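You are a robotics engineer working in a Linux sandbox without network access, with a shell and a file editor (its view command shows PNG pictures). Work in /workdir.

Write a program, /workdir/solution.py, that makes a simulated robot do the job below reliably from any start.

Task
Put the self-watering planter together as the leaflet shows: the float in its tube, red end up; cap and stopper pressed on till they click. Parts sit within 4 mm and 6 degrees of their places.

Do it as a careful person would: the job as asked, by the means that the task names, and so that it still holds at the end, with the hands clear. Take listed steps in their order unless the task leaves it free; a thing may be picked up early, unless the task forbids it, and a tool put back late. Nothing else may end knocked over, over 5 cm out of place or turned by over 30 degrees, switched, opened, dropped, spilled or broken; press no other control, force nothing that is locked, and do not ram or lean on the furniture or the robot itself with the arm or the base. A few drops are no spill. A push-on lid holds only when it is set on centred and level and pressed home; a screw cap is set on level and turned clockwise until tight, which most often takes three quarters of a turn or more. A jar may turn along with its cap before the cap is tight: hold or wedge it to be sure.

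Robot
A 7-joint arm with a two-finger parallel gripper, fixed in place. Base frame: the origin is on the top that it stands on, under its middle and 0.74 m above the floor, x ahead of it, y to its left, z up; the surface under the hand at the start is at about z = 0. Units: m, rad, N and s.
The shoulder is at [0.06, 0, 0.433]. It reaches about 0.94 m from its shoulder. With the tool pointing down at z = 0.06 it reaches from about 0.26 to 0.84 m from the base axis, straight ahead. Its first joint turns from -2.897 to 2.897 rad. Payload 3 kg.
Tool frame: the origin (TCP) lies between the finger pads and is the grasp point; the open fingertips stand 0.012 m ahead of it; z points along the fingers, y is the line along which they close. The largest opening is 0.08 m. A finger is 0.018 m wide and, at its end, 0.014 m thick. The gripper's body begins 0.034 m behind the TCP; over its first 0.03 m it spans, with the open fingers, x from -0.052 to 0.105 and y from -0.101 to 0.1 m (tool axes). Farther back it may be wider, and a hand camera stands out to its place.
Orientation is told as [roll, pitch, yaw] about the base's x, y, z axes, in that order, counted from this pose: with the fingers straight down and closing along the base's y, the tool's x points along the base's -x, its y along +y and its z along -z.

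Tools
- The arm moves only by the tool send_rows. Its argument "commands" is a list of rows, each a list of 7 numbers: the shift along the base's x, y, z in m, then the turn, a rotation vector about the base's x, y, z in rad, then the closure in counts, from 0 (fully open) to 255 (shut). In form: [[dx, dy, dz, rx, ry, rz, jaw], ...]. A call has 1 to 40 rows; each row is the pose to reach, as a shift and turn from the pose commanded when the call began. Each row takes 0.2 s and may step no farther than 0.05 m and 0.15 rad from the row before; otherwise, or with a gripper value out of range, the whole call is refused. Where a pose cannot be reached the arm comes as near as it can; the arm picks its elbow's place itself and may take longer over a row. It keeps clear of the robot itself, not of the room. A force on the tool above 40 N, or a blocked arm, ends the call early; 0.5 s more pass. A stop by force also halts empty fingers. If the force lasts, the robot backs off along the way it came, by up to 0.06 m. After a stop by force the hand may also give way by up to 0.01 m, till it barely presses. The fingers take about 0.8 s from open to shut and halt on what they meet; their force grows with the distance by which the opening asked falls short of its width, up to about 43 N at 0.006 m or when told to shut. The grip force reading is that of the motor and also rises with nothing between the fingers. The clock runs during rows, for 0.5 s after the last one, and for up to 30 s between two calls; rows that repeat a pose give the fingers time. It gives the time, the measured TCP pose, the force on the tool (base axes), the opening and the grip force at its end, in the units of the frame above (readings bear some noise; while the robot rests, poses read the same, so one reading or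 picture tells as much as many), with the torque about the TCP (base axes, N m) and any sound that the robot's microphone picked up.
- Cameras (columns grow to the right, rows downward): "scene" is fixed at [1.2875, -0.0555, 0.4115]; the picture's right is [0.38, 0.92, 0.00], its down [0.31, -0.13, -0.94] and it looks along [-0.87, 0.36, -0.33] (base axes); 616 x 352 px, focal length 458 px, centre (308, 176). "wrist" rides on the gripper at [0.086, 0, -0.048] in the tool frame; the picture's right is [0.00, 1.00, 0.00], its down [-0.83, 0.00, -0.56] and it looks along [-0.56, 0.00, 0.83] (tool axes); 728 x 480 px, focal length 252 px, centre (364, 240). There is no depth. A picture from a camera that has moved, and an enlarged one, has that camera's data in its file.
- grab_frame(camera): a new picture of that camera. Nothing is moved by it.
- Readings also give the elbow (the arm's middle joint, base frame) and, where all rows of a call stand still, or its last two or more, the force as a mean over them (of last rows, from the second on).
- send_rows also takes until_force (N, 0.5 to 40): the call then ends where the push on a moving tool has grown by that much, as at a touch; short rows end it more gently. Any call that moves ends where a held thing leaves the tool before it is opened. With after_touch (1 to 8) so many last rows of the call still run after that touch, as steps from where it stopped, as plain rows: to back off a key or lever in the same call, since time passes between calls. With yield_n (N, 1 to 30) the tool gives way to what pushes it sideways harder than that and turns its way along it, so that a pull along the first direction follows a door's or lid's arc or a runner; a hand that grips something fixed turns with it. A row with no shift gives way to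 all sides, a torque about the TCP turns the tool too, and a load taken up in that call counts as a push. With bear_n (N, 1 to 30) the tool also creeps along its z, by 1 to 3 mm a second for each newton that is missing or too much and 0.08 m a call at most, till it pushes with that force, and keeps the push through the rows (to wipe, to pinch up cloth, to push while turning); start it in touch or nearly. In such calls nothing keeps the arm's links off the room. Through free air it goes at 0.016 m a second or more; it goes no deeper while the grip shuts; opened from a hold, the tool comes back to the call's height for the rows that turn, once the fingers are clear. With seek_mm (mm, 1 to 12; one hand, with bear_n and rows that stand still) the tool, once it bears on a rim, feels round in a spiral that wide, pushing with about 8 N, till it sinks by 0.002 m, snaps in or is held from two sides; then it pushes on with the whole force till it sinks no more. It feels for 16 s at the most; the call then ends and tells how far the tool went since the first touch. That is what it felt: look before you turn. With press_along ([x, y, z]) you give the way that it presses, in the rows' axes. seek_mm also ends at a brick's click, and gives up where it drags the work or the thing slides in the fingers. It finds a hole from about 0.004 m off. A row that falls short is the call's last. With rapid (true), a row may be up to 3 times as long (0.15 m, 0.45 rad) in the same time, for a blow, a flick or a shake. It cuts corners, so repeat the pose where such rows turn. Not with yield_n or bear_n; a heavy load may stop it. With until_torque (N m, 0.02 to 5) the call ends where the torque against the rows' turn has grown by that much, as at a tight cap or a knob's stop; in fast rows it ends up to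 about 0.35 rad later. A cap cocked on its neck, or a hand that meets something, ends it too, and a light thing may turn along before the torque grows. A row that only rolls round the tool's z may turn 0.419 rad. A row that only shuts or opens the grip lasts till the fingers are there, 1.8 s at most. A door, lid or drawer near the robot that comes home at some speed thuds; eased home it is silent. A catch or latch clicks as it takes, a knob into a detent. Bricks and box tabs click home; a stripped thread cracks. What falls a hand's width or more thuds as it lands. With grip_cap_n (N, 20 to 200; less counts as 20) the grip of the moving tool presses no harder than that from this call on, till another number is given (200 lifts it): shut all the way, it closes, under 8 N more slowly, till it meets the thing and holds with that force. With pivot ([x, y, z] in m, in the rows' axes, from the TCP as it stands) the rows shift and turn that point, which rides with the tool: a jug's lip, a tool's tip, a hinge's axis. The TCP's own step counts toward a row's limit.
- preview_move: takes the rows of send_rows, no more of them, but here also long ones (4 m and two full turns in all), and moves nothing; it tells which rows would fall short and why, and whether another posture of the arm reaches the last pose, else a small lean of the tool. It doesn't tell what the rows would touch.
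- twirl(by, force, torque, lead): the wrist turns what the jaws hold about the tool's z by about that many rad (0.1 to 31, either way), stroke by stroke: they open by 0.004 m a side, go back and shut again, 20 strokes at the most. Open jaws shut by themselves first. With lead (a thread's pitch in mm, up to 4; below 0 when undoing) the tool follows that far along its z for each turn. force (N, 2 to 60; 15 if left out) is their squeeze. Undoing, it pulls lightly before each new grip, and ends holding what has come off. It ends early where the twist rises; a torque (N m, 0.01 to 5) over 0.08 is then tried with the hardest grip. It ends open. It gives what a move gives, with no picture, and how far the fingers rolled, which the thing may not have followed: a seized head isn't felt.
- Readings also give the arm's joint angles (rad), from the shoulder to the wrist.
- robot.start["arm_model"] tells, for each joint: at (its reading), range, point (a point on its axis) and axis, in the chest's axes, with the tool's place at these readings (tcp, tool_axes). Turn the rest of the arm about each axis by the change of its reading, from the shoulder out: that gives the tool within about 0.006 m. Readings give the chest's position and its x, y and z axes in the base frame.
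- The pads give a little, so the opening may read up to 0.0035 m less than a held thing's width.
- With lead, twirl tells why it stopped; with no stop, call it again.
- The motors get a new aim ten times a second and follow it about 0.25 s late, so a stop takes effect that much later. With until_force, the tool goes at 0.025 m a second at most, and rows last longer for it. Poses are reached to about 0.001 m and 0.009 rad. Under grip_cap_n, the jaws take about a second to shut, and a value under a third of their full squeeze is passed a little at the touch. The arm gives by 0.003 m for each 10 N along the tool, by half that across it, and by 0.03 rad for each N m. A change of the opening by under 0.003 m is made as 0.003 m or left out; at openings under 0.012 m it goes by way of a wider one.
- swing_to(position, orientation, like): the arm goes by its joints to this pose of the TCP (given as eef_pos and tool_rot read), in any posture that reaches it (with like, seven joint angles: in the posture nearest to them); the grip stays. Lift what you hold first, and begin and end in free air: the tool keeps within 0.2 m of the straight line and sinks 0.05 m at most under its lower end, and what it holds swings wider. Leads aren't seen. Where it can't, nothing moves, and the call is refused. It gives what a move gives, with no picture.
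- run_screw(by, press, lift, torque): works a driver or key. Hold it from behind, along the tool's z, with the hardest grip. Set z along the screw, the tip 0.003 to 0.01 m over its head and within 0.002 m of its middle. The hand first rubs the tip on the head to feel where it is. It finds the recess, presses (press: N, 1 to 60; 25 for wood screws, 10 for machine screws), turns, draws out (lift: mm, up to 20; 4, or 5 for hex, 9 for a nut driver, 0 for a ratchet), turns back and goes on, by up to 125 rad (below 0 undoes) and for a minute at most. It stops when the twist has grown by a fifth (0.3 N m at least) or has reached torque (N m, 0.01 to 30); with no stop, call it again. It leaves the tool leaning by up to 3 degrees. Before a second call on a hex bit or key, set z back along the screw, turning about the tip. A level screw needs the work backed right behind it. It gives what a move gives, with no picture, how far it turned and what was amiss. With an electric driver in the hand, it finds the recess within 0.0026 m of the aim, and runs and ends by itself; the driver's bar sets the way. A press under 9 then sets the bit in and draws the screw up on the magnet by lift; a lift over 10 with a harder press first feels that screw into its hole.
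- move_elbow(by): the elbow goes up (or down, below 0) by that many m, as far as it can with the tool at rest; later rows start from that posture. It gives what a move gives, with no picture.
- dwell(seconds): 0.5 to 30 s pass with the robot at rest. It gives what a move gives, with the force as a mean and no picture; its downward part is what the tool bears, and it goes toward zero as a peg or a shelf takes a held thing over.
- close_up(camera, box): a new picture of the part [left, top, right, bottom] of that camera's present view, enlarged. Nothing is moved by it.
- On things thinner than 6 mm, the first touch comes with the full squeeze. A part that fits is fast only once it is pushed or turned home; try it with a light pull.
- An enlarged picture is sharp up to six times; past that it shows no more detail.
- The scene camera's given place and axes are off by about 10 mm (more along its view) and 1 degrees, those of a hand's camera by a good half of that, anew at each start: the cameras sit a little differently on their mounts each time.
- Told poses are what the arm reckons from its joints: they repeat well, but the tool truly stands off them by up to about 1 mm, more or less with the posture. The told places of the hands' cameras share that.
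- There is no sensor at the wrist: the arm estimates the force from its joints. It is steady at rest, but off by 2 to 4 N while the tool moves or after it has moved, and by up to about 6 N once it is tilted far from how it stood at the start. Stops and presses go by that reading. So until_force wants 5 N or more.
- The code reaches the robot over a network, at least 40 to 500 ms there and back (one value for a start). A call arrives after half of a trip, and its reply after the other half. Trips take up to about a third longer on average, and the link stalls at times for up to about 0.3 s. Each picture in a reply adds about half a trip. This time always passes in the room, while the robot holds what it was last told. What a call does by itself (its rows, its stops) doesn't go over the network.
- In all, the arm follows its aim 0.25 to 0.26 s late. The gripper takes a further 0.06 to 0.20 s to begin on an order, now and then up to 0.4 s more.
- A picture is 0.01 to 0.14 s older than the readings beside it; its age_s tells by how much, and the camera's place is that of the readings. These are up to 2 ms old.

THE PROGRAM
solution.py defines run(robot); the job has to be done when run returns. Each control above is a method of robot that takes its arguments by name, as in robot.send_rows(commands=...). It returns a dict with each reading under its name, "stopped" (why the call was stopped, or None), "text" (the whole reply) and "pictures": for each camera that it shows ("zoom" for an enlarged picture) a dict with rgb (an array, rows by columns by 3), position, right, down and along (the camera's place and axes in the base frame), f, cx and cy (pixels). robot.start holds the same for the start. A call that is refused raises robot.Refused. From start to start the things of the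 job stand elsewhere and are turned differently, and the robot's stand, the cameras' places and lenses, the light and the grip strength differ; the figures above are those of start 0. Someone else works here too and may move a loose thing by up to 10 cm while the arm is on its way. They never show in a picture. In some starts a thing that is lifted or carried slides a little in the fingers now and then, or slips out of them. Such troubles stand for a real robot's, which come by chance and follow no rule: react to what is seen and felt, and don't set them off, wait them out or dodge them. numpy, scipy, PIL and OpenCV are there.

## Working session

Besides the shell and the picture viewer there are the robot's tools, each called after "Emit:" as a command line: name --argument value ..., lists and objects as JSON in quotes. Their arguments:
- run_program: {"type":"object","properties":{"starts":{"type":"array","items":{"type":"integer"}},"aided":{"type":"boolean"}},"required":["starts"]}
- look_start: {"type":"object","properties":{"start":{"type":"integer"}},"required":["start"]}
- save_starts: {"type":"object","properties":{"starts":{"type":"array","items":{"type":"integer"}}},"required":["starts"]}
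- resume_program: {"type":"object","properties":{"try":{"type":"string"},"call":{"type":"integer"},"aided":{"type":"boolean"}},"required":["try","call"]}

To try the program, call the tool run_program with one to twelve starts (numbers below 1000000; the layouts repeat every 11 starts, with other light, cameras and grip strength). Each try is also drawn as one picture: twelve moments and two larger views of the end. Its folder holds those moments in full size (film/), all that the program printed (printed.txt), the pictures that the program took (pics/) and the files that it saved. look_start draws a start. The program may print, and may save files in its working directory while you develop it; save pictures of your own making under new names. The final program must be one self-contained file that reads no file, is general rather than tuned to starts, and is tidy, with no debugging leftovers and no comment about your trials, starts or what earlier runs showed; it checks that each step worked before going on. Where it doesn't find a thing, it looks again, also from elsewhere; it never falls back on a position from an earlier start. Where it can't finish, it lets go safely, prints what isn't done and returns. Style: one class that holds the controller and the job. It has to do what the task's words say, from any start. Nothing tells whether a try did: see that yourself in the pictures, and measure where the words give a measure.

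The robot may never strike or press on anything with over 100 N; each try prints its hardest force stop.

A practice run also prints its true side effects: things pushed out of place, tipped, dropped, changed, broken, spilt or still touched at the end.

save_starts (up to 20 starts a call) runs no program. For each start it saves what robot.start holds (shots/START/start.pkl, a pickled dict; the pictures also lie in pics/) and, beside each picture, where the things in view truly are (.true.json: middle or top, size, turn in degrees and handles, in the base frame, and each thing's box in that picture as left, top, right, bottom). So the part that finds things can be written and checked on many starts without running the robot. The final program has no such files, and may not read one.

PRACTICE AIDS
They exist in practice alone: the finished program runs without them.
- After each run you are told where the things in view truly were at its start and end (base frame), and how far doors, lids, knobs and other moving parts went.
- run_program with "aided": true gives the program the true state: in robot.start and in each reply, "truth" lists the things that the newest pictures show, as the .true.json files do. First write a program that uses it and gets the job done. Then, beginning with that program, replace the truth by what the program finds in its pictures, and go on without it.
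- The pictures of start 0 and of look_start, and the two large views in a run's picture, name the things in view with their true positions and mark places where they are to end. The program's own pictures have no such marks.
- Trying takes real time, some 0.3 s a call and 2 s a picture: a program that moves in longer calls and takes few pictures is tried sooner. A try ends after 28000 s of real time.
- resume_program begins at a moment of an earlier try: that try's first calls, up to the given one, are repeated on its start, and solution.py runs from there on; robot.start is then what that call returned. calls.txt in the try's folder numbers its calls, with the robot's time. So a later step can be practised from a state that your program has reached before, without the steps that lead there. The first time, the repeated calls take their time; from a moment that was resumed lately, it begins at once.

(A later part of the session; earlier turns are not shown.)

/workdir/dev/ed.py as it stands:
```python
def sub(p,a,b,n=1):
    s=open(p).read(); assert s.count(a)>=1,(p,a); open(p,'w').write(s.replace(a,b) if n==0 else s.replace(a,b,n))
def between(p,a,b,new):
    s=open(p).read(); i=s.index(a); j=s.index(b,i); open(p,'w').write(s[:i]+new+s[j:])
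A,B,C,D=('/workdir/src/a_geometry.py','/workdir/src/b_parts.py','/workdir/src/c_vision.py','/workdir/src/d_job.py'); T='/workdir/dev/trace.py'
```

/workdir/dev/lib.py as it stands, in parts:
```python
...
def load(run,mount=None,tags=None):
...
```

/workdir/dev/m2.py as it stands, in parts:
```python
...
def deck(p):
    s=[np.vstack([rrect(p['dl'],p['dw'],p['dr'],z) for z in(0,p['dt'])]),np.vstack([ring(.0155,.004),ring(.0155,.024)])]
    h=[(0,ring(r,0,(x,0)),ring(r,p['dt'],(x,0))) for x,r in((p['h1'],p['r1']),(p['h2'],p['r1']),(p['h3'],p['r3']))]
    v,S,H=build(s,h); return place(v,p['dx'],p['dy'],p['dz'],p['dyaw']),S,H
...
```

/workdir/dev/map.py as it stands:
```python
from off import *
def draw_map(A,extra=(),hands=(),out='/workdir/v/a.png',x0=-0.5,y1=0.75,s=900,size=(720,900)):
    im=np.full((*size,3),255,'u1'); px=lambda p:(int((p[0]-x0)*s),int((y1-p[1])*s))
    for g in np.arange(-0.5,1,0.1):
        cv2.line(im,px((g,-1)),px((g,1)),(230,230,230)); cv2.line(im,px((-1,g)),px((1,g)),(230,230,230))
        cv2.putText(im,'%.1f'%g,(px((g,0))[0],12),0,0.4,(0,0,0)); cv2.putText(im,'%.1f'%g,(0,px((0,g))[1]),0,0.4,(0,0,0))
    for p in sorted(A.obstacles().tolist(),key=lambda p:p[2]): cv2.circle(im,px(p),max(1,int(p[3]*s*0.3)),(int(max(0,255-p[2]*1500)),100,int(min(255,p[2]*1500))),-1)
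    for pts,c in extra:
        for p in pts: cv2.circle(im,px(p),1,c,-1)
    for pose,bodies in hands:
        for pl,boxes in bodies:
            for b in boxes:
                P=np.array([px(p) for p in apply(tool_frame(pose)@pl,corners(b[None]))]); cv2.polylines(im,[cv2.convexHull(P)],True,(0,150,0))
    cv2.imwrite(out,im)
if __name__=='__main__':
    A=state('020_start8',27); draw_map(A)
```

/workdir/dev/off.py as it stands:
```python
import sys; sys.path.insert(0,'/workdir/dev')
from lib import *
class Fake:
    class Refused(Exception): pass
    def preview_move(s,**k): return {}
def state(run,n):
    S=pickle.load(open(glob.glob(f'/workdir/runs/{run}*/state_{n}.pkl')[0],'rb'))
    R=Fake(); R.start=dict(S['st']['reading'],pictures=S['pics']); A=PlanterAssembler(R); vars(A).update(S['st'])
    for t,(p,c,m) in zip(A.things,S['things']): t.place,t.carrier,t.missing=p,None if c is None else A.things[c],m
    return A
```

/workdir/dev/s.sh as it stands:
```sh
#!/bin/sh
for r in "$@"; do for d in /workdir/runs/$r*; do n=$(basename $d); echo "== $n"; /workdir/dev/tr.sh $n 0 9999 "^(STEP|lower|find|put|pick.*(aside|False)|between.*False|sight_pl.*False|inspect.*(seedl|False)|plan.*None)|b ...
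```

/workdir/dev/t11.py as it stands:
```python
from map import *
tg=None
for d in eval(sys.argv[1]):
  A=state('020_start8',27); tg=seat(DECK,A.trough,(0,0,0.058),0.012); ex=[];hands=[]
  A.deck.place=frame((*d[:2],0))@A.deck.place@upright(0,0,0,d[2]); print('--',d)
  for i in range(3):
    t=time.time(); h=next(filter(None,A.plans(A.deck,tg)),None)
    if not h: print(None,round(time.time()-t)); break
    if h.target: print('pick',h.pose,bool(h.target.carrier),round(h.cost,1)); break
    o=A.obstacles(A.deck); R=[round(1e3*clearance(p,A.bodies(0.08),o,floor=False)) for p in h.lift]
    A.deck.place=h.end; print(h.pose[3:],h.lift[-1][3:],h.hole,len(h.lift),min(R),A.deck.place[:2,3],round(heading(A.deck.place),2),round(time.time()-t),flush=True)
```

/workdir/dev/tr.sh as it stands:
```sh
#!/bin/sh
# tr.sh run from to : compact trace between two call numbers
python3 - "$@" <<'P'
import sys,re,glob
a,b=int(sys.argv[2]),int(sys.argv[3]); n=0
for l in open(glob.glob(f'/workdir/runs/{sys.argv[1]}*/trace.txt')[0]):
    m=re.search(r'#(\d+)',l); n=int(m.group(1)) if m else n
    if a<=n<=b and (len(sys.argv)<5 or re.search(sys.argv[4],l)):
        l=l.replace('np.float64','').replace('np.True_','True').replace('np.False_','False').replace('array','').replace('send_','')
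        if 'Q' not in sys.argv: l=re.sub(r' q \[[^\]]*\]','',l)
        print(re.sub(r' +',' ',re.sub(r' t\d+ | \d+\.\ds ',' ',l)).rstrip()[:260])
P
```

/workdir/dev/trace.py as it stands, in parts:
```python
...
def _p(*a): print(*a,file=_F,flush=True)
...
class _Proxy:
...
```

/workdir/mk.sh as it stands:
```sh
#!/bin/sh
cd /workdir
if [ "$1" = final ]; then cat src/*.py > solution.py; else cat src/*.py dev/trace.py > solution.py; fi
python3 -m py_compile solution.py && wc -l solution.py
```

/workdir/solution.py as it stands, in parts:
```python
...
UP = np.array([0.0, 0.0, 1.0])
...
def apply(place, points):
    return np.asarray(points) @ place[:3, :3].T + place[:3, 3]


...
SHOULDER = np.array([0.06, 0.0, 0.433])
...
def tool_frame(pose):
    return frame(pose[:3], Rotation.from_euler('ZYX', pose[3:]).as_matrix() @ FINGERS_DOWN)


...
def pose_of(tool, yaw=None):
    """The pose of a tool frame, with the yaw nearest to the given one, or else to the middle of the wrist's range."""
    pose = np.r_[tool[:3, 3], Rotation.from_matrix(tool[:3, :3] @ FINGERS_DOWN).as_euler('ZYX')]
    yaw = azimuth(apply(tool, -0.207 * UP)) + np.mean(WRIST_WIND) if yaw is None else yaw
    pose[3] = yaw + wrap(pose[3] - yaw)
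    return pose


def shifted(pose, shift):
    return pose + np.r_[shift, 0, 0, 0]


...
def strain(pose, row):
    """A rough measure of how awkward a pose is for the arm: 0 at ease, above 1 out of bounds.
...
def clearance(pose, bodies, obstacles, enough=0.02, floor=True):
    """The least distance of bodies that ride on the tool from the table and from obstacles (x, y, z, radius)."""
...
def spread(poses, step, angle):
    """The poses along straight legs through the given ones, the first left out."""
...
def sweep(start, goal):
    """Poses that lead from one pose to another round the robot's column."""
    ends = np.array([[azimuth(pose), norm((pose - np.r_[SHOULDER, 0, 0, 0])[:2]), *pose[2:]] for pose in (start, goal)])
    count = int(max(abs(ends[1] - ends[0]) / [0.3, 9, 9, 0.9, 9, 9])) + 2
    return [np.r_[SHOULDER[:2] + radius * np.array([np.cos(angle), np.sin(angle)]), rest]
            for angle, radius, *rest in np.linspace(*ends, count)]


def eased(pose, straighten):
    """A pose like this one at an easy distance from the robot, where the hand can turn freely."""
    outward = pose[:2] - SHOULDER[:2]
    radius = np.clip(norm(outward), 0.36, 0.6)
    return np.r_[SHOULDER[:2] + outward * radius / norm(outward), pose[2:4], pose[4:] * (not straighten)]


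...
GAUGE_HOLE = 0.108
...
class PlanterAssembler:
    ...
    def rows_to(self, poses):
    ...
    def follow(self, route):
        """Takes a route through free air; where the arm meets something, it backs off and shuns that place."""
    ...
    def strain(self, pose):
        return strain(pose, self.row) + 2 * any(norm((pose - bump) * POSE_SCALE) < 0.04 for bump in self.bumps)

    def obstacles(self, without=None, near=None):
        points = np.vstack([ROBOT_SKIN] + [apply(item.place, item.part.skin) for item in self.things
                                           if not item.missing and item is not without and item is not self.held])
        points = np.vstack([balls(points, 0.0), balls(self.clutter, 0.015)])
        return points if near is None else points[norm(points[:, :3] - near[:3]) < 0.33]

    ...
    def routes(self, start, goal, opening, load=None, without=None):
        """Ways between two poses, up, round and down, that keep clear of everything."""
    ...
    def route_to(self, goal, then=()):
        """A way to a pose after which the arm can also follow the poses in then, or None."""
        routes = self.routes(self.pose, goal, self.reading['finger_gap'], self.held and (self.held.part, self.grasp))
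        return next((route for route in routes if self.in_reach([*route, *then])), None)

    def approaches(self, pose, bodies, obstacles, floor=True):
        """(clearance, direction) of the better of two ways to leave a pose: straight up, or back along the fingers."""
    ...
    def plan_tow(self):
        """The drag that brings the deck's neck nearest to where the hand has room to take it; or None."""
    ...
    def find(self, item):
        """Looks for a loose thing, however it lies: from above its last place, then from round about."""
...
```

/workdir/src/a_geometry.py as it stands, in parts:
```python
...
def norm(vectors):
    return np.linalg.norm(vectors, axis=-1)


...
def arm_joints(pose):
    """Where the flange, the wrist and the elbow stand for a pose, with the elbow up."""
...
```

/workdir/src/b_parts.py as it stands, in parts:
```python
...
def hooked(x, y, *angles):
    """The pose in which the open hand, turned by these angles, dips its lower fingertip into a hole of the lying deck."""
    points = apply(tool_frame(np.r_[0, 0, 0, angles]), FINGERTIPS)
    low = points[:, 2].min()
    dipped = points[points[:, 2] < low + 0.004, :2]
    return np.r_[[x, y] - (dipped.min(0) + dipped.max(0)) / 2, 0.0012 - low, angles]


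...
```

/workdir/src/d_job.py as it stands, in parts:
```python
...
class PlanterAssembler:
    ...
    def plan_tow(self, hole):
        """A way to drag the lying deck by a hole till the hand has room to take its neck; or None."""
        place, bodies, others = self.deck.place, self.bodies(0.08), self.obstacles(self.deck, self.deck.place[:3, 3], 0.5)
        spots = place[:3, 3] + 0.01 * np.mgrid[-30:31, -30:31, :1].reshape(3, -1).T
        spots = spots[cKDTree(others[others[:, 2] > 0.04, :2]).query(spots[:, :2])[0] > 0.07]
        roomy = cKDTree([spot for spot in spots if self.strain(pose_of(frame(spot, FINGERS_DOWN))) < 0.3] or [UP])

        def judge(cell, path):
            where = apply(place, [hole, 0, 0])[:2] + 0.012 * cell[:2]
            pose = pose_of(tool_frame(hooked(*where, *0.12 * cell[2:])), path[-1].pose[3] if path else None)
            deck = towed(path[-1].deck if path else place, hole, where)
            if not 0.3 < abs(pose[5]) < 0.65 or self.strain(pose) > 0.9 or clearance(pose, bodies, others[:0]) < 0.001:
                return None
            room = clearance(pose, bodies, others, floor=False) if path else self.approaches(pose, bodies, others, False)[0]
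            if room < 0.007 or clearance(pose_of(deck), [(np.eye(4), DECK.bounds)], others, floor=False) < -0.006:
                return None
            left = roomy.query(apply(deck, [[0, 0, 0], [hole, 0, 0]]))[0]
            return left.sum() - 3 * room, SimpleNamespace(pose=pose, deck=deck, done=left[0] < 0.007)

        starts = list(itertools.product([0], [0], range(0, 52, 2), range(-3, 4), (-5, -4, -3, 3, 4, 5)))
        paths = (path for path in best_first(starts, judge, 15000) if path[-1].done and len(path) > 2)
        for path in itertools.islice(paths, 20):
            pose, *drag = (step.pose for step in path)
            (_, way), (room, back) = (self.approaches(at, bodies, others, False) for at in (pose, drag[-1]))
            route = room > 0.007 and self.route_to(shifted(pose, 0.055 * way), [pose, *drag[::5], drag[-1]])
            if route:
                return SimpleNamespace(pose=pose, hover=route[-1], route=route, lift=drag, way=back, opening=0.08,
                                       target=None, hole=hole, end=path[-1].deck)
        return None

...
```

```bash
cd /workdir && sed -i 's/range(0, 52, 2), range(-3, 4)/range(52), range(-3, 4)/' src/d_job.py && (python3 dev/t11.py "[(0,0,0),(0.05,0,0)]" > v/o1.txt &  python3 dev/t11.py "[(0.07,-0.03,0),(0.0,0.09,0)]" > v/o2.txt; wait; cat v/o1.txt v/o2.txt); ./mk.sh; echo /workdir/runs/020_start8/state_27.pkl > dev/resume.txt
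```

```text
-- (0, 0, 0)
[ 4.32 -0.24 -0.36] [ 4.8   0.24 -0.36] 0.108 37 9 [0.013 0.294] 0.22 25
pick [0.013 0.294 0.022 2.317 0.32  0.   ] True 3.2
-- (0.05, 0, 0)
None 25
-- (0.07, -0.03, 0)
[ 4.92 -0.36 -0.48] [ 4.8   0.36 -0.36] 0.108 39 7 [0.009 0.297] 0.49 8
pick [0.009 0.297 0.022 2.322 0.32  0.   ] True 3.2
-- (0.0, 0.09, 0)
None 30
1629 solution.py
```

Emit:
resume_program --try "020_start8" --call 27 --aided true

```text
start 8: the program ran to its end; ended at 120 s after 82 calls; force stops 0; side effects: none; picture: runs/021_start8/film.png
truly, at the start (base frame, m): planter trough middle [0.016, 0.448, 0.035], turned 28.0 degrees; planter deck middle [-0.226, 0.197, 0.012], turned 66.0 degrees; gauge tube middle [0.219, 0.552, 0.061], turned 45.0 degrees; gauge float middle [0.262, 0.594, 0.053], turned 45.0 degrees; net basket middle [0.155, 0.601, 0.032], turned 45.0 degrees; seedling plug middle [0.254, 0.7, 0.056], turned 45.0 degrees; net basket middle [0.206, 0.652, 0.032], turned 45.0 degrees; seedling plug middle [0.299, 0.745, 0.056], turned 45.0 degrees; filler stopper middle [0.353, 0.686, 0.021], turned 45.0 degrees; gauge cap middle [0.307, 0.64, 0.016], turned 45.0 degrees
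truly, at the end (base frame, m): planter trough middle [0.016, 0.448, 0.035], turned 28.0 degrees; planter deck middle [-0.226, 0.197, 0.012], turned 66.0 degrees; gauge tube middle [0.219, 0.552, 0.061], turned 45.0 degrees; gauge float middle [0.262, 0.594, 0.053], turned 45.0 degrees; net basket middle [0.155, 0.601, 0.032], turned 45.0 degrees; seedling plug middle [0.254, 0.7, 0.056], turned 45.0 degrees; net basket middle [0.206, 0.652, 0.032], turned 45.0 degrees; seedling plug middle [0.299, 0.745, 0.056], turned 45.0 degrees; filler stopper middle [0.353, 0.686, 0.021], turned 45.0 degrees; gauge cap middle [0.307, 0.64, 0.016], turned 45.0 degrees; yellow t-shirt middle [-0.058, 0.66, 0.032], its own corners (two of the hem, then the upper outer ends) [[0.001, 0.608, 0.001], [-0.056, 0.652, 0.001], [-0.024, 0.765, 0.001], [-0.074, 0.567, 0.001]], the middle of its top edge [-0.102, 0.735, 0.005], 20% lying open; planter leaflet middle [-0.358, 0.409, 0.133], turned 52.0 degrees; seedling board middle [0.251, 0.647, 0.018], turned 45.0 degrees
Not done: the deck is not in its place, nor is what follows it in the leaflet.
```

```bash
cd /workdir && dev/tr.sh 021_start8 27 90 | grep -v off | cut -c1-220 | head -50
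```

```text
STEP #27 deck
plan #27 ('deck', None)
 #28 preview 14 rows: row 2, 3, 4, 5, 6, 7, 8, 9, 10, 11, 12, 13, 14 (row 2: the arm would meet the robot's body; short by 0.023 m and 0.087 rad; anothe
 #29 preview 16 rows: row 3, 4, 5, 6, 7, 8, 9, 10, 11, 12, 13, 14, 15, 16 (row 3: the arm would meet the robot's body; short by 0.023 m and 0.087 rad; a
 #30 preview 14 rows: row 2, 3, 4, 5, 6, 7, 8, 9, 10, 11, 12, 13, 14 (row 2: the arm would meet the robot's body; short by 0.023 m and 0.087 rad; anothe
 #31 preview 16 rows: row 3, 4, 5, 6, 7, 8, 9, 10, 11, 12, 13, 14, 15, 16 (row 3: the arm would meet the robot's body; short by 0.023 m and 0.087 rad; a
 #32 preview 14 rows: row 2, 3, 4, 5, 6, 7, 8, 9, 10, 11, 12, 13, 14 (row 2: the arm would meet the robot's body; short by 0.023 m and 0.087 rad; anothe
 #33 preview 16 rows: row 3, 4, 5, 6, 7, 8, 9, 10, 11, 12, 13, 14, 15, 16 (row 3: the arm would meet the robot's body; short by 0.023 m and 0.087 rad; a
 #34 preview 14 rows: row 2, 3, 4, 5, 6, 7, 8, 9, 10, 11, 12, 13, 14 (row 2: the arm would meet the robot's body; short by 0.023 m and 0.087 rad; anothe
 #35 preview 16 rows: row 3, 4, 5, 6, 7, 8, 9, 10, 11, 12, 13, 14, 15, 16 (row 3: the arm would meet the robot's body; short by 0.023 m and 0.087 rad; a
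 #36 preview 15 rows: row 2, 3, 4, 5, 6, 7, 8, 9, 10, 11, 12, 13, 14, 15 (row 2: the arm would meet the robot's body; short by 0.023 m and 0.087 rad; an
 #37 preview 17 rows: row 3, 4, 5, 6, 7, 8, 9, 10, 11, 12, 13, 14, 15, 16, 17 (row 3: the arm would meet the robot's body; short by 0.023 m and 0.087 ra
 #38 preview 15 rows: row 2, 3, 4, 5, 6, 7, 8, 9, 10, 11, 12, 13, 14, 15 (row 2: the arm would meet the robot's body; short by 0.023 m and 0.087 rad; an
 #39 preview 17 rows: row 3, 4, 5, 6, 7, 8, 9, 10, 11, 12, 13, 14, 15, 16, 17 (row 3: the arm would meet the robot's body; short by 0.023 m and 0.087 ra
 #40 preview 15 rows: row 2, 3, 4, 5, 6, 7, 8, 9, 10, 11, 12, 13, 14, 15 (row 2: the arm would meet the robot's body; short by 0.023 m and 0.087 rad; an
 #41 preview 17 rows: row 3, 4, 5, 6, 7, 8, 9, 10, 11, 12, 13, 14, 15, 16, 17 (row 3: the arm would meet the robot's body; short by 0.023 m and 0.087 ra
 #42 preview 14 rows: row 2, 3, 4, 5, 6, 7, 8, 9, 10, 11, 12, 13, 14 (row 2: the arm would meet the robot's body; short by 0.023 m and 0.087 rad; anothe
 #43 preview 16 rows: row 3, 4, 5, 6, 7, 8, 9, 10, 11, 12, 13, 14, 15, 16 (row 3: the arm would meet the robot's body; short by 0.023 m and 0.087 rad; a
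 #44 preview 14 rows: row 2, 3, 4, 5, 6, 7, 8, 9, 10, 11, 12, 13, 14 (row 2: the arm would meet the robot's body; short by 0.023 m and 0.087 rad; anothe
 #45 preview 16 rows: row 3, 4, 5, 6, 7, 8, 9, 10, 11, 12, 13, 14, 15, 16 (row 3: the arm would meet the robot's body; short by 0.023 m and 0.087 rad; a
 #46 preview 14 rows: row 2, 3, 4, 5, 6, 7, 8, 9, 10, 11, 12, 13, 14 (row 2: the arm would meet the robot's body; short by 0.023 m and 0.087 rad; anothe
 #47 preview 16 rows: row 3, 4, 5, 6, 7, 8, 9, 10, 11, 12, 13, 14, 15, 16 (row 3: the arm would meet the robot's body; short by 0.023 m and 0.087 rad; a
 #48 preview 14 rows: row 2, 3, 4, 5, 6, 7, 8, 9, 10, 11, 12, 13, 14 (row 2: the arm would meet the robot's body; short by 0.023 m and 0.087 rad; anothe
 #49 preview 16 rows: row 3, 4, 5, 6, 7, 8, 9, 10, 11, 12, 13, 14, 15, 16 (row 3: the arm would meet the robot's body; short by 0.023 m and 0.087 rad; a
 #50 preview 15 rows: row 2, 3, 4, 5, 6, 7, 8, 9, 10, 11, 12, 13, 14, 15 (row 2: the arm would meet the robot's body; short by 0.023 m and 0.087 rad; an
 #51 preview 17 rows: row 3, 4, 5, 6, 7, 8, 9, 10, 11, 12, 13, 14, 15, 16, 17 (row 3: the arm would meet the robot's body; short by 0.023 m and 0.087 ra
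 #52 preview 15 rows: row 2, 3, 4, 5, 6, 7, 8, 9, 10, 11, 12, 13, 14, 15 (row 2: the arm would meet the robot's body; short by 0.023 m and 0.087 rad; an
 #53 preview 17 rows: row 3, 4, 5, 6, 7, 8, 9, 10, 11, 12, 13, 14, 15, 16, 17 (row 3: the arm would meet the robot's body; short by 0.023 m and 0.087 ra
 #54 preview 15 rows: row 2, 3, 4, 5, 6, 7, 8, 9, 10, 11, 12, 13, 14, 15 (row 2: the arm would meet the robot's body; short by 0.023 m and 0.087 rad; an
 #55 preview 17 rows: row 3, 4, 5, 6, 7, 8, 9, 10, 11, 12, 13, 14, 15, 16, 17 (row 3: the arm would meet the robot's body; short by 0.023 m and 0.087 ra
 #56 preview 14 rows: row 2, 3, 4, 5, 6, 7, 8, 9, 10, 11, 12, 13, 14 (row 2: the arm would meet the robot's body; short by 0.023 m and 0.087 rad; anothe
 #57 preview 16 rows: row 3, 4, 5, 6, 7, 8, 9, 10, 11, 12, 13, 14, 15, 16 (row 3: the arm would meet the robot's body; short by 0.023 m and 0.087 rad; a
 #58 preview 14 rows: row 2, 3, 4, 5, 6, 7, 8, 9, 10, 11, 12, 13, 14 (row 2: the arm would meet the robot's body; short by 0.023 m and 0.087 rad; anothe
 #59 preview 16 rows: row 3, 4, 5, 6, 7, 8, 9, 10, 11, 12, 13, 14, 15, 16 (row 3: the arm would meet the robot's body; short by 0.023 m and 0.087 rad; a
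 #60 preview 14 rows: row 2, 3, 4, 5, 6, 7, 8, 9, 10, 11, 12, 13, 14 (row 2: the arm would meet the robot's body; short by 0.023 m and 0.087 rad; anothe
 #61 preview 16 rows: row 3, 4, 5, 6, 7, 8, 9, 10, 11, 12, 13, 14, 15, 16 (row 3: the arm would meet the robot's body; short by 0.023 m and 0.087 rad; a
 #62 preview 14 rows: row 2, 3, 4, 5, 6, 7, 8, 9, 10, 11, 12, 13, 14 (row 2: the arm would meet the robot's body; short by 0.023 m and 0.087 rad; anothe
 #63 preview 16 rows: row 3, 4, 5, 6, 7, 8, 9, 10, 11, 12, 13, 14, 15, 16 (row 3: the arm would meet the robot's body; short by 0.023 m and 0.087 rad; a
 #64 preview 14 rows: row 2, 3, 4, 5, 6, 7, 8, 9, 10, 11, 12, 13, 14 (row 2: the arm would meet the robot's body; short by 0.023 m and 0.087 rad; anothe
 #65 preview 16 rows: row 3, 4, 5, 6, 7, 8, 9, 10, 11, 12, 13, 14, 15, 16 (row 3: the arm would meet the robot's body; short by 0.023 m and 0.087 rad; a
 #66 preview 14 rows: row 2, 3, 4, 5, 6, 7, 8, 9, 10, 11, 12, 13, 14 (row 2: the arm would meet the robot's body; short by 0.023 m and 0.087 rad; anothe
 #67 preview 16 rows: row 3, 4, 5, 6, 7, 8, 9, 10, 11, 12, 13, 14, 15, 16 (row 3: the arm would meet the robot's body; short by 0.023 m and 0.087 rad; a
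plan_tow #67 None
plan_tow #67 None
plan #67 ('deck', None)
plan #67 ('deck', None)
pick #67 (False, 'deck', '')
plan #67 ('deck', None)
 #68 preview 14 rows: row 2, 3, 4, 5, 6, 7, 8, 9, 10, 11, 12, 13, 14 (row 2: the arm would meet the robot's body; short by 0.023 m and 0.087 rad; anothe
 #69 preview 16 rows: row 3, 4, 5, 6, 7, 8, 9, 10, 11, 12, 13, 14, 15, 16 (row 3: the arm would meet the robot's body; short by 0.023 m and 0.087 rad; a
```

```bash
cd /workdir && sed -n 28,30p runs/021_start8/calls.txt | cut -c1-900; grep -n "#26\|#20 \|#9 \|#11 " runs/020_start8/trace.txt | cut -c1-200
cat > dev/probe8.py <<'E'

def run(robot):
    P=_Proxy(robot); S=pickle.load(open('/workdir/runs/020_start8/state_27.pkl','rb')); P.n=27; P.start=dict(robot.start,pictures=S['pics'])
    A=_T['A']=PlanterAssembler(P); vars(A).update(S['st'])
    for t,(p,c,m) in zip(A.things,S['things']): t.place,t.carrier,t.missing=p,None if c is None else A.things[c],m
    place,bodies,others=A.deck.place,A.bodies(0.08),A.obstacles(A.deck); where=apply(place,[GAUGE_HOLE,0,0])[:2]; out=[]
    for c in itertools.product(range(0,52,2),range(-3,6),(-5,-4,-3,3,4,5)):
        pose=pose_of(tool_frame(hooked(*where,*0.12*np.array(c))))
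        if A.strain(pose)>1 or clearance(pose,bodies,others[:0])<0.001: continue
        room,way=A.approaches(pose,bodies,others,False)
        if room<0.005: continue
        hover=shifted(pose,0.055*way); route=next(A.routes(A.pose,hover,0.08),None)
        if route is None: _p(c,'no route'); continue
        r=robot.preview_move(commands=A.rows_to([*route,pose])); f=r.get('would fall short')
        out.append((pose,route,f)); _p(c,pose[3:],round(room,3),round(A.strain(pose),2),'n',len(route)+1,'z',round(route[0][2],2),str(f)[:40],str(f)[str(f).find('short by'):][:150] if f else '')
    pickle.dump(out,open('probe.pkl','wb'))
E
cat src/*.py dev/trace.py dev/probe8.py > solution.py
```

```text
28 70.3 s preview_move
29 70.5 s preview_move
30 71.3 s preview_move
8:   #9 t12 send_ [-0.096  0.304  0.324] [ 0.52  0.6  -0.  ] gap 0.0799 F [-0.7, 0.0, 1.5] q [ 1.3 -0.4  0.5  2.7  0.8  1.2  0.7]    
10:   #11 t13 send_ [-0.075  0.27   0.324] [ 0.52  0.6  -0.  ] gap 0.0799 F [-2.4, 0.3, -0.4] q [ 1.3 -0.5  0.4  2.8  0.8  1.2  0.7]    
20:   #20 t35 send_ [0.28  0.637 0.23 ] [2.88 0.   0.  ] gap 0.0799 F [-2.2, 0.1, 0.4] q [ 0.8  0.7  0.5  1.7 -0.4  0.9 -1.4]    
38:   #26 t46 send_ [-0.012  0.393  0.243] [-2.1  0.4 -0. ] gap 0.0799 F [-0.4, 1.2, 0.2] q [ 0.9 -0.1  0.7  2.8 -1.1  0.2 -1.5]    
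```

Emit:
resume_program --try "020_start8" --call 27 --aided true

```text
start 8: the program ran to its end; ended at 81 s after 92 calls; force stops 0; side effects: none; picture: runs/022_start8/film.png
truly, at the start (base frame, m): planter trough middle [0.016, 0.448, 0.035], turned 28.0 degrees; planter deck middle [-0.226, 0.197, 0.012], turned 66.0 degrees; gauge tube middle [0.219, 0.552, 0.061], turned 45.0 degrees; gauge float middle [0.262, 0.594, 0.053], turned 45.0 degrees; net basket middle [0.155, 0.601, 0.032], turned 45.0 degrees; seedling plug middle [0.254, 0.7, 0.056], turned 45.0 degrees; net basket middle [0.206, 0.652, 0.032], turned 45.0 degrees; seedling plug middle [0.299, 0.745, 0.056], turned 45.0 degrees; filler stopper middle [0.353, 0.686, 0.021], turned 45.0 degrees; gauge cap middle [0.307, 0.64, 0.016], turned 45.0 degrees
truly, at the end (base frame, m): planter trough middle [0.016, 0.448, 0.035], turned 28.0 degrees; planter deck middle [-0.226, 0.197, 0.012], turned 66.0 degrees; gauge tube middle [0.219, 0.552, 0.061], turned 45.0 degrees; gauge float middle [0.262, 0.594, 0.053], turned 45.0 degrees; net basket middle [0.155, 0.601, 0.032], turned 45.0 degrees; seedling plug middle [0.254, 0.7, 0.056], turned 45.0 degrees; net basket middle [0.206, 0.652, 0.032], turned 45.0 degrees; seedling plug middle [0.299, 0.745, 0.056], turned 45.0 degrees; filler stopper middle [0.353, 0.686, 0.021], turned 45.0 degrees; gauge cap middle [0.307, 0.64, 0.016], turned 45.0 degrees; yellow t-shirt middle [-0.058, 0.66, 0.032], its own corners (two of the hem, then the upper outer ends) [[0.001, 0.608, 0.001], [-0.056, 0.652, 0.001], [-0.024, 0.765, 0.001], [-0.074, 0.567, 0.001]], the middle of its top edge [-0.102, 0.735, 0.005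], 20% lying open; planter leaflet middle [-0.358, 0.409, 0.133], turned 52.0 degrees; seedling board middle [0.251, 0.647, 0.018], turned 45.0 degrees
```

```bash
cd /workdir && cut -c1-210 runs/022*/trace.txt | sed 's/another posture of the arm/AP/' | head -70
```

```text
(4, 4, -5) no route
(4, 5, -5) no route
(4, 5, 3) [0.48 0.6  0.36] 0.008 0.41 n 8 z 0.24 None 
(6, 1, -4) no route
(6, 2, -5) no route
(6, 2, -4) [ 0.72  0.24 -0.48] 0.011 0.8 n 7 z 0.24 row 3, 4, 5, 6, 7 (row 3: the arm would  short by 0.03 m and 0.559 rad; AP reaches the last pose)
(6, 2, 3) [0.72 0.24 0.36] 0.006 0.85 n 7 z 0.24 row 5, 6, 7 (row 5: the arm would meet t short by 0.022 m and 0.367 rad; AP reaches the last pose)
(6, 3, -5) no route
(6, 3, -4) [ 0.72  0.36 -0.48] 0.011 0.63 n 7 z 0.24 row 3, 4, 5, 6, 7 (row 3: the arm would  short by 0.032 m and 0.628 rad; AP reaches the last pose)
(6, 3, 3) [0.72 0.36 0.36] 0.011 0.69 n 7 z 0.24 row 6, 7 (row 6: the arm would meet the  short by 0.155 m and 0.035 rad; AP reaches the last pose)
(6, 4, -5) no route
(6, 4, -4) no route
(6, 4, 3) [0.72 0.48 0.36] 0.012 0.51 n 7 z 0.24 None 
(6, 4, 4) [0.72 0.48 0.48] 0.008 0.54 n 7 z 0.24 None 
(6, 5, -5) no route
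(6, 5, -4) no route
(6, 5, 3) [0.72 0.6  0.36] 0.012 0.32 n 7 z 0.24 None 
(6, 5, 4) [0.72 0.6  0.48] 0.012 0.35 n 7 z 0.24 None 
(8, 1, 3) [0.96 0.12 0.36] 0.01 0.98 n 7 z 0.24 row 5, 6, 7 (row 5: the arm would meet t short by 0.038 m and 0.559 rad; AP reaches the last pose)
(8, 2, 3) [0.96 0.24 0.36] 0.009 0.82 n 7 z 0.24 row 5, 6, 7 (row 5: the arm would meet t short by 0.02 m and 0.297 rad; AP reaches the last pose)
(8, 2, 4) [0.96 0.24 0.48] 0.01 0.79 n 7 z 0.24 row 5, 6, 7 (row 5: the arm would meet t short by 0.012 m and 0.175 rad; AP reaches the last pose)
(8, 3, -5) no route
(8, 3, 3) [0.96 0.36 0.36] 0.006 0.65 n 7 z 0.24 None 
(8, 3, 4) [0.96 0.36 0.48] 0.012 0.62 n 7 z 0.24 None 
(8, 3, 5) [0.96 0.36 0.6 ] 0.008 0.61 n 7 z 0.24 None 
(8, 4, -5) no route
(8, 4, -4) no route
(8, 4, 3) [0.96 0.48 0.36] 0.007 0.47 n 7 z 0.24 None 
(8, 4, 4) [0.96 0.48 0.48] 0.012 0.44 n 7 z 0.24 None 
(8, 4, 5) [0.96 0.48 0.6 ] 0.012 0.42 n 7 z 0.24 None 
(8, 5, -5) no route
(8, 5, -4) no route
(8, 5, -3) no route
(8, 5, 5) [0.96 0.6  0.6 ] 0.005 0.24 n 7 z 0.27 None 
(10, 1, 3) [1.2  0.12 0.36] 0.012 0.95 n 7 z 0.24 row 5 (row 5: the arm would meet the rob short by 0.039 m and 0.506 rad; AP reaches the last pose)
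(10, 1, 4) [1.2  0.12 0.48] 0.007 0.88 n 7 z 0.24 row 5, 6, 7 (row 5: the arm would meet t short by 0.022 m and 0.297 rad; AP reaches the last pose)
(10, 2, 3) [1.2  0.24 0.36] 0.012 0.79 n 7 z 0.24 row 5, 6 (row 5: the arm would meet the  short by 0.018 m and 0.244 rad; AP reaches the last pose)
(10, 2, 4) [1.2  0.24 0.48] 0.012 0.72 n 7 z 0.24 row 5, 6, 7 (row 5: the arm would meet t short by 0.003 m and 0.035 rad; AP reaches the last pose)
(10, 2, 5) [1.2  0.24 0.6 ] 0.005 0.65 n 7 z 0.24 row 6, 7 (row 6: the arm would meet the  short by 0.14 m and 0.035 rad; AP reaches the last pose)
(10, 3, 3) [1.2  0.36 0.36] 0.008 0.62 n 7 z 0.24 None 
(10, 3, 4) [1.2  0.36 0.48] 0.011 0.55 n 7 z 0.24 None 
(10, 3, 5) [1.2  0.36 0.6 ] 0.011 0.48 n 7 z 0.24 None 
(10, 4, -4) no route
(10, 5, -4) no route
(10, 5, -3) no route
(12, 3, 3) [1.44 0.36 0.36] 0.006 0.63 n 7 z 0.24 None 
(12, 4, -3) no route
(16, 4, 3) [1.92 0.48 0.36] 0.009 0.69 n 6 z 0.24 row 2, 3, 4, 5 (row 2: the arm would mee short by 0.018 m and 0.192 rad; AP reaches the last pose)
(16, 4, 4) [1.92 0.48 0.48] 0.005 0.52 n 6 z 0.27 row 2, 3, 4, 5, 6 (row 2: the arm would  short by 0.013 m and 0.14 rad; AP reaches the last pose)
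(16, 5, 3) no route
(18, 4, 4) [2.16 0.48 0.48] 0.01 0.65 n 6 z 0.27 row 2, 3, 4, 5, 6 (row 2: the arm would  short by 0.02 m and 0.192 rad; AP reaches the last pose)
(18, 4, 5) no route
(18, 5, 3) no route
(18, 5, 4) no route
(18, 5, 5) no route
(20, 2, 5) [2.4  0.24 0.6 ] 0.006 0.58 n 6 z 0.24 row 2, 3, 4, 5 (row 2: the arm would mee short by 0.021 m and 0.175 rad; AP reaches the last pose)
(20, 3, 5) [2.4  0.36 0.6 ] 0.01 0.6 n 6 z 0.24 row 2, 3, 4, 5 (row 2: the arm would mee short by 0.024 m and 0.209 rad; AP reaches the last pose)
(20, 4, 4) no route
(20, 4, 5) no route
(22, 0, 5) [2.64 0.   0.6 ] 0.006 0.55 n 6 z 0.24 row 2, 3, 4, 5, 6 (row 2: the arm would  short by 0.008 m and 0.07 rad; AP reaches the last pose)
(22, 1, 5) [2.64 0.12 0.6 ] 0.01 0.63 n 6 z 0.24 row 2, 3, 4, 5, 6 (row 2: the arm would  short by 0.024 m and 0.192 rad; AP reaches the last pose)
(22, 2, 4) [2.64 0.24 0.48] 0.006 0.88 n 6 z 0.24 row 2, 3, 4, 5, 6 (row 2: the arm would  short by 0.02 m and 0.157 rad; AP reaches the last pose)
(22, 2, 5) [2.64 0.24 0.6 ] 0.012 0.69 n 6 z 0.24 row 2, 3, 4, 5, 6 (row 2: the arm would  short by 0.016 m and 0.122 rad; AP reaches the last pose)
(22, 3, 4) no route
(22, 3, 5) no route
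(22, 4, 4) no route
(22, 4, 5) no route
(24, 2, 5) [2.88 0.24 0.6 ] 0.007 0.83 n 5 z 0.24 row 2, 3, 4 (row 2: the arm would meet t short by 0.052 m and 0.401 rad; AP reaches the last pose)
(36, -3, -4) [ 4.32 -0.36 -0.48] 0.008 0.56 n 5 z 0.24 row 2, 3, 4, 5 (row 2: the arm would mee short by 0.026 m and 0.105 rad; AP reaches the last pose)
(36, -3, -3) [ 4.32 -0.36 -0.36] 0.006 0.63 n 5 z 0.24 row 2, 3, 4, 5 (row 2: the arm would mee short by 0.025 m and 0.087 rad; AP reaches the last pose)
```

```bash
cd /workdir && cat > dev/probe8.py <<'E'

def run(robot):
    P=_Proxy(robot); S=pickle.load(open('/workdir/runs/020_start8/state_27.pkl','rb')); P.n=27; P.start=dict(robot.start,pictures=S['pics'])
    A=_T['A']=PlanterAssembler(P); vars(A).update(S['st'])
    for t,(p,c,m) in zip(A.things,S['things']): t.place,t.carrier,t.missing=p,None if c is None else A.things[c],m
    real=A.in_reach; A.in_reach=lambda p:True; h=A.plan_tow(GAUGE_HOLE); A.in_reach=real
    back=[shifted(p,0.012*UP) for p in [h.pose,*h.lift][::-1]]
    for i,p in enumerate(back): _p(i,p,round(A.strain(p),2))
    A.follow(A.route_to(shifted(back[0],0.04*UP)))
    def pv(L):
        r=robot.preview_move(commands=A.rows_to(L)); _p(str(r.get('would fall short'))[:400]); return r
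    pv(back[:40])
    for z in (0.04,0.08,0.12,0.16): pv([*back[:38],shifted(back[-1],z*UP)])
    for by in (-0.05,0.1):
        try: A.reading=robot.move_elbow(by=by); _p(A.reading['joint angles'],A.reading['elbow']); pv(back[:40])
        except Exception as e: _p(e)
    pickle.dump(robot.start['arm_model'] if 'arm_model' in robot.start else None,open('arm.pkl','wb'))
E
cat src/*.py dev/trace.py dev/probe8.py > solution.py
```

```text
(no output)
```

Emit:
resume_program --try "020_start8" --call 27 --aided true

```text
start 8: the program crashed; ended at 46 s after 0 calls; force stops 0; side effects: none; picture: runs/023_start8/film.png
truly, at the start (base frame, m): planter trough middle [0.016, 0.448, 0.035], turned 28.0 degrees; planter deck middle [-0.226, 0.197, 0.012], turned 66.0 degrees; gauge tube middle [0.219, 0.552, 0.061], turned 45.0 degrees; gauge float middle [0.262, 0.594, 0.053], turned 45.0 degrees; net basket middle [0.155, 0.601, 0.032], turned 45.0 degrees; seedling plug middle [0.254, 0.7, 0.056], turned 45.0 degrees; net basket middle [0.206, 0.652, 0.032], turned 45.0 degrees; seedling plug middle [0.299, 0.745, 0.056], turned 45.0 degrees; filler stopper middle [0.353, 0.686, 0.021], turned 45.0 degrees; gauge cap middle [0.307, 0.64, 0.016], turned 45.0 degrees
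truly, at the end (base frame, m): planter trough middle [0.016, 0.448, 0.035], turned 28.0 degrees; planter deck middle [-0.226, 0.197, 0.012], turned 66.0 degrees; gauge tube middle [0.219, 0.552, 0.061], turned 45.0 degrees; gauge float middle [0.262, 0.594, 0.053], turned 45.0 degrees; net basket middle [0.155, 0.601, 0.032], turned 45.0 degrees; seedling plug middle [0.254, 0.7, 0.056], turned 45.0 degrees; net basket middle [0.206, 0.652, 0.032], turned 45.0 degrees; seedling plug middle [0.299, 0.745, 0.056], turned 45.0 degrees; filler stopper middle [0.353, 0.686, 0.021], turned 45.0 degrees; gauge cap middle [0.307, 0.64, 0.016], turned 45.0 degrees; yellow t-shirt middle [-0.058, 0.66, 0.032], its own corners (two of the hem, then the upper outer ends) [[0.001, 0.608, 0.001], [-0.056, 0.652, 0.001], [-0.024, 0.765, 0.001], [-0.074, 0.567, 0.001]], the middle of its top edge [-0.102, 0.735, 0.005], 20% lying open; planter leaflet middle [-0.358, 0.409, 0.133], turned 52.0 degrees; seedling board middle [0.251, 0.647, 0.018], turned 45.0 degrees
Traceback (most recent call last):
  File "solution.py", line 1638, in run
    A.follow(A.route_to(shifted(back[0],0.04*UP)))
    ~~~~~~~~^^^^^^^^^^^^^^^^^^^^^^^^^^^^^^^^^^^^^^
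  File "solution.py", line 871, in follow
    path, load = spread([self.pose, *route], 0.01, 0.05), self.held
                        ^^^^^^^^^^^^^^^^^^^
TypeError: Value after * must be an iterable, not NoneType
```

```bash
cd /workdir && cut -c1-330 runs/023*/trace.txt | sed 's/another posture of the arm/AP/' | awk 'NR>40 || NR%3==0'
```

```text
1 [ 0.063  0.309  0.045  4.8    0.24  -0.36 ] 0.67
4 [ 0.027  0.309  0.045  4.8    0.24  -0.36 ] 0.44
7 [-0.009  0.309  0.045  4.8    0.24  -0.36 ] 0.2
10 [-0.045  0.309  0.045  4.8    0.24  -0.36 ] 0
13 [-0.069  0.297  0.045  4.8    0.24  -0.36 ] 0
16 [-0.105  0.297  0.045  4.8    0.24  -0.36 ] 0.26
19 [-0.141  0.297  0.045  4.8    0.24  -0.36 ] 0.59
22 [-0.153  0.287  0.045  4.8    0.12  -0.36 ] 0.63
25 [-0.152  0.284  0.044  4.68   0.    -0.36 ] 0.58
28 [-0.177  0.287  0.045  4.68  -0.12  -0.36 ] 0.62
31 [-0.201  0.292  0.045  4.56  -0.12  -0.36 ] 0.81
34 [-0.212  0.299  0.045  4.44  -0.24  -0.36 ] 0.75
37 [-0.222  0.316  0.045  4.32  -0.24  -0.36 ] 0.79
```

```bash
cd /workdir && cat > dev/t16.py <<'E'
from map import *
A=state('020_start8',27); print(A.pose)
for g in ([0.075,0.309,0.085,4.8,0.24,-0.36],[0.0,0.309,0.085,4.8,0.24,-0.36]):
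  g=np.array(g)
  for z in (0.085,0.12,0.16,0.2,0.24,0.3):
    p=np.r_[g[:2],z,g[3:]]; print(z,round(A.strain(p),2),round(clearance(p,A.bodies(0.08),A.obstacles()),3),norm(arm_joints(p)[1]-SHOULDER).round(3))
E
python3 dev/t16.py
```

```text
[-0.012  0.393  0.243  4.187  0.402 -0.002]
0.085 0.74 0.02 0.257
0.12 0.74 0.02 0.236
0.16 0.89 0.02 0.216
0.2 1.12 0.02 0.203
0.24 1.22 0.02 0.197
0.3 1.11 0.02 0.203
0.085 0.29 0.02 0.252
0.12 0.67 0.02 0.23
0.16 1.03 0.02 0.208
0.2 1.29 0.02 0.192
0.24 1.43 0.02 0.184
0.3 1.37 0.02 0.188
```

```bash
cd /workdir && python3 - <<'E'
exec(open('dev/ed.py').read())
between(D,'        base, bound = max(start[2]','    def route_to','''        least, bound = max(goal[2], self.lowest), max(1, self.strain(start) + 0.1)
        base = max(start[2], least)
        above, below = np.arange(base, max(base, 0.4) + 0.01, 0.015 if load else 0.03), np.arange(least, base - 0.03, 0.03)
        for heights, (detour, straighten) in itertools.product((above, below), ((0, 0), (1, 0), (1, 1))):
            for height in heights:
                ends = [np.r_[pose[:2], height, pose[3:]] for pose in (start, goal)]
                middle = sweep(*(eased(end, straighten) for end in ends)) if detour else sweep(*ends)[1:-1]
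                level = [ends[0], *middle, ends[1]]
                legs = (([ends[0], *level], loaded, 0.012), ([start, ends[0]], loaded if height < base else hand, -0.001),
                        ([ends[1], goal], loaded, -0.001))
                if all(self.strain(pose) < bound and clearance(pose, bodies, obstacles) > room
                       for leg, bodies, room in legs for pose in spread(leg, 0.02, 0.15)):
                    yield [*level, goal]
                    break

''')
E
cat >> dev/t16.py <<'E'
for r in A.routes(A.pose,np.array([0.075,0.309,0.085,4.8,0.24,-0.36]),0.08): print(np.array(r))
E
python3 dev/t16.py | tail -n +14; cat src/*.py dev/trace.py dev/probe8.py > solution.py
```

```text
[[-0.012  0.393  0.115  4.187  0.402 -0.002]
 [ 0.075  0.309  0.115  4.8    0.24  -0.36 ]
 [ 0.075  0.309  0.085  4.8    0.24  -0.36 ]]
[[-0.012  0.393  0.115  4.187  0.402 -0.002]
 [-0.012  0.393  0.115  4.187  0.402 -0.002]
 [ 0.077  0.36   0.115  4.8    0.24  -0.36 ]
 [ 0.075  0.309  0.115  4.8    0.24  -0.36 ]
 [ 0.075  0.309  0.085  4.8    0.24  -0.36 ]]
[[-0.012  0.393  0.115  4.187  0.402 -0.002]
 [-0.012  0.393  0.115  4.187  0.     0.   ]
 [ 0.077  0.36   0.115  4.8    0.    -0.   ]
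 [ 0.075  0.309  0.115  4.8    0.24  -0.36 ]
 [ 0.075  0.309  0.085  4.8    0.24  -0.36 ]]
```

Emit:
resume_program --try "020_start8" --call 27 --aided true

```text
start 8: the program ran to its end; ended at 78 s after 11 calls; force stops 0; side effects: none; picture: runs/024_start8/film.png
truly, at the start (base frame, m): planter trough middle [0.016, 0.448, 0.035], turned 28.0 degrees; planter deck middle [-0.226, 0.197, 0.012], turned 66.0 degrees; gauge tube middle [0.219, 0.552, 0.061], turned 45.0 degrees; gauge float middle [0.262, 0.594, 0.053], turned 45.0 degrees; net basket middle [0.155, 0.601, 0.032], turned 45.0 degrees; seedling plug middle [0.254, 0.7, 0.056], turned 45.0 degrees; net basket middle [0.206, 0.652, 0.032], turned 45.0 degrees; seedling plug middle [0.299, 0.745, 0.056], turned 45.0 degrees; filler stopper middle [0.353, 0.686, 0.021], turned 45.0 degrees; gauge cap middle [0.307, 0.64, 0.016], turned 45.0 degrees
truly, at the end (base frame, m): planter trough middle [0.016, 0.448, 0.035], turned 28.0 degrees; planter deck middle [-0.226, 0.197, 0.012], turned 66.0 degrees; gauge tube middle [0.219, 0.552, 0.061], turned 45.0 degrees; gauge float middle [0.262, 0.594, 0.053], turned 45.0 degrees; net basket middle [0.155, 0.601, 0.032], turned 45.0 degrees; seedling plug middle [0.254, 0.7, 0.056], turned 45.0 degrees; net basket middle [0.206, 0.652, 0.032], turned 45.0 degrees; seedling plug middle [0.299, 0.745, 0.056], turned 45.0 degrees; filler stopper middle [0.353, 0.686, 0.021], turned 45.0 degrees; gauge cap middle [0.307, 0.64, 0.016], turned 45.0 degrees; seedling board middle [0.251, 0.647, 0.018], turned 45.0 degrees; yellow t-shirt middle [-0.058, 0.66, 0.032], its own corners (two of the hem, then the upper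 outer ends) [[0.001, 0.608, 0.001], [-0.056, 0.652, 0.001], [-0.024, 0.765, 0.001], [-0.074, 0.567, 0.001]], the middle of its top edge [-0.102, 0.735, 0.005], 20% lying open; planter leaflet middle [-0.358, 0.409, 0.133], turned 52.0 degrees
```

```bash
cd /workdir && cut -c1-330 runs/024*/trace.txt | sed 's/another posture of the arm/AP/' | awk 'NR>39'
```

```text
   #29 t75 send_ [0.075 0.308 0.084] [-1.48  0.24 -0.36] gap 0.0799 F [-1.4, -0.3, 0.7] q [ 0.4  0.8  0.5  2.5 -2.6 -0.1 -1.4]    
      off [-0.5, -0.2, -0.7, -1.8, -4.0, 0.0]
None
None
None
None
None
[-0.026, 0.974, 0.74, 2.665, -1.923, 0.255, -2.354] [0.3569, 0.048, 0.56]
None
[0.367, 0.794, 0.536, 2.532, -2.3, -0.044, -1.758] [0.3021, 0.1381, 0.6039]
None
```

```bash
cd /workdir && ./mk.sh
```

```text
1631 solution.py
```

Emit:
resume_program --try "020_start8" --call 27 --aided true

```text
start 8: the program ran to its end; ended at 107 s after 13 calls; force stops 0; side effects: none; picture: runs/025_start8/film.png
truly, at the start (base frame, m): planter trough middle [0.016, 0.448, 0.035], turned 28.0 degrees; planter deck middle [-0.226, 0.197, 0.012], turned 66.0 degrees; gauge tube middle [0.219, 0.552, 0.061], turned 45.0 degrees; gauge float middle [0.262, 0.594, 0.053], turned 45.0 degrees; net basket middle [0.155, 0.601, 0.032], turned 45.0 degrees; seedling plug middle [0.254, 0.7, 0.056], turned 45.0 degrees; net basket middle [0.206, 0.652, 0.032], turned 45.0 degrees; seedling plug middle [0.299, 0.745, 0.056], turned 45.0 degrees; filler stopper middle [0.353, 0.686, 0.021], turned 45.0 degrees; gauge cap middle [0.307, 0.64, 0.016], turned 45.0 degrees
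truly, at the end (base frame, m): planter trough middle [0.016, 0.448, 0.035], turned 28.0 degrees; planter deck middle [0.046, 0.233, 0.012], turned 51.0 degrees; gauge tube middle [0.219, 0.552, 0.061], turned 45.0 degrees; gauge float middle [0.262, 0.594, 0.053], turned 45.0 degrees; net basket middle [0.155, 0.601, 0.032], turned 45.0 degrees; seedling plug middle [0.254, 0.7, 0.056], turned 45.0 degrees; net basket middle [0.206, 0.652, 0.032], turned 45.0 degrees; seedling plug middle [0.299, 0.745, 0.056], turned 45.0 degrees; filler stopper middle [0.353, 0.686, 0.021], turned 45.0 degrees; gauge cap middle [0.307, 0.64, 0.016], turned 45.0 degrees; seedling board middle [0.251, 0.647, 0.018], turned 45.0 degrees; yellow t-shirt middle [-0.058, 0.66, 0.032], its own corners (two of the hem, then the upper outer ends) [[0.001, 0.608, 0.001], [-0.056, 0.652, 0.001], [-0.024, 0.765, 0.001], [-0.074, 0.567, 0.001]], the middle of its top edge [-0.102, 0.735, 0.005], 20% lying open; planter leaflet middle [-0.358, 0.409, 0.133], turned 52.0 degrees
Not done: the deck is not in its place, nor is what follows it in the leaflet.
```

```bash
cd /workdir && dev/tr.sh 025_start8 27 70 | grep -v off | cut -c1-170 | head -50; dev/s.sh 025
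```

```text
STEP #27 deck
plan #27 ('deck', None)
 #28 preview 14 rows: row 2, 3, 4, 5, 6, 7, 8, 9, 10, 11, 12, 13, 14 (row 2: the arm would meet the robot's body; short by 0.023 m and 0.087 rad; anothe
 #29 preview 16 rows: row 3, 4, 5, 6, 7, 8, 9, 10, 11, 12, 13, 14, 15, 16 (row 3: the arm would meet the robot's body; short by 0.023 m and 0.087 rad; a
plan_tow #30 (([-0.222, 0.316, 0.033, 4.32 , -0.24 , -0.36 ]), 37, ([ 0.075, 0.309, 0.033, 4.8 , 0.24 , -0.36 ]), 0.108)
 #31 [-0.012 0.394 0.243] [-2.1 0.4 -0. ] gap 0.0799 F [-0.5, 1.3, 0.1]
 #32 [-0.223 0.316 0.088] [-1.96 -0.24 -0.36] gap 0.0799 F [-1.3, 0.4, -0.5]
refresh #33 ['deck']
 #34 [-0.221 0.315 0.089] [-1.96 -0.24 -0.36] gap 0.0799 F [-1.8, 0.7, -0.1]
 #35 [-0.222 0.315 0.034] [-1.97 -0.24 -0.36] gap 0.0799 F [-2.7, 0.2, 1.6] 7 row 15: touch
 #36 [-0.152 0.279 0.032] [-1.48 -0. -0.36] gap 0.0799 F [-2.0, 2.0, 0.3] 10
 #37 [-0.056 0.308 0.033] [-1.48 0.24 -0.36] gap 0.0799 F [-2.2, 0.2, 0.7] 10
 #38 [0.075 0.308 0.034] [-1.49 0.24 -0.36] gap 0.0798 F [-2.8, 1.4, 3.4] 10
tow #38 deck@[0.013 0.294 0.012] err[238.9 97.4 0. ] dyaw-53.3 tilt0.0/0
 #39 [0.075 0.308 0.034] [-1.48 0.24 -0.36] gap 0.0798 F [-2.5, 1.4, 3.4]
 #40 [0.076 0.309 0.088] [-1.49 0.24 -0.36] gap 0.0799 F [-1.3, 1.4, -1.0]
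find #40 (False, 'deck@[0.013 0.294 0.012] err[238.9 97.4 0. ] dyaw-53.3 tilt0.0/0')
pick #40 (False, 'deck', '')
find #40 (False, 'deck@[0.013 0.294 0.012] err[238.9 97.4 0. ] dyaw-53.3 tilt0.0/0')
pick #40 (False, 'deck', '')
== 025_start8
 #27deck: plan #27 deck None find #40 False deck err[238.9 97.4 0. ] dyaw-53.3 pick #40 False deck find #40 False deck err[238.9 97.4 0. ] dyaw-53.3 pick #40 False deck 
Not done: the deck is not in its place, nor is what follows it in the leaflet.
```

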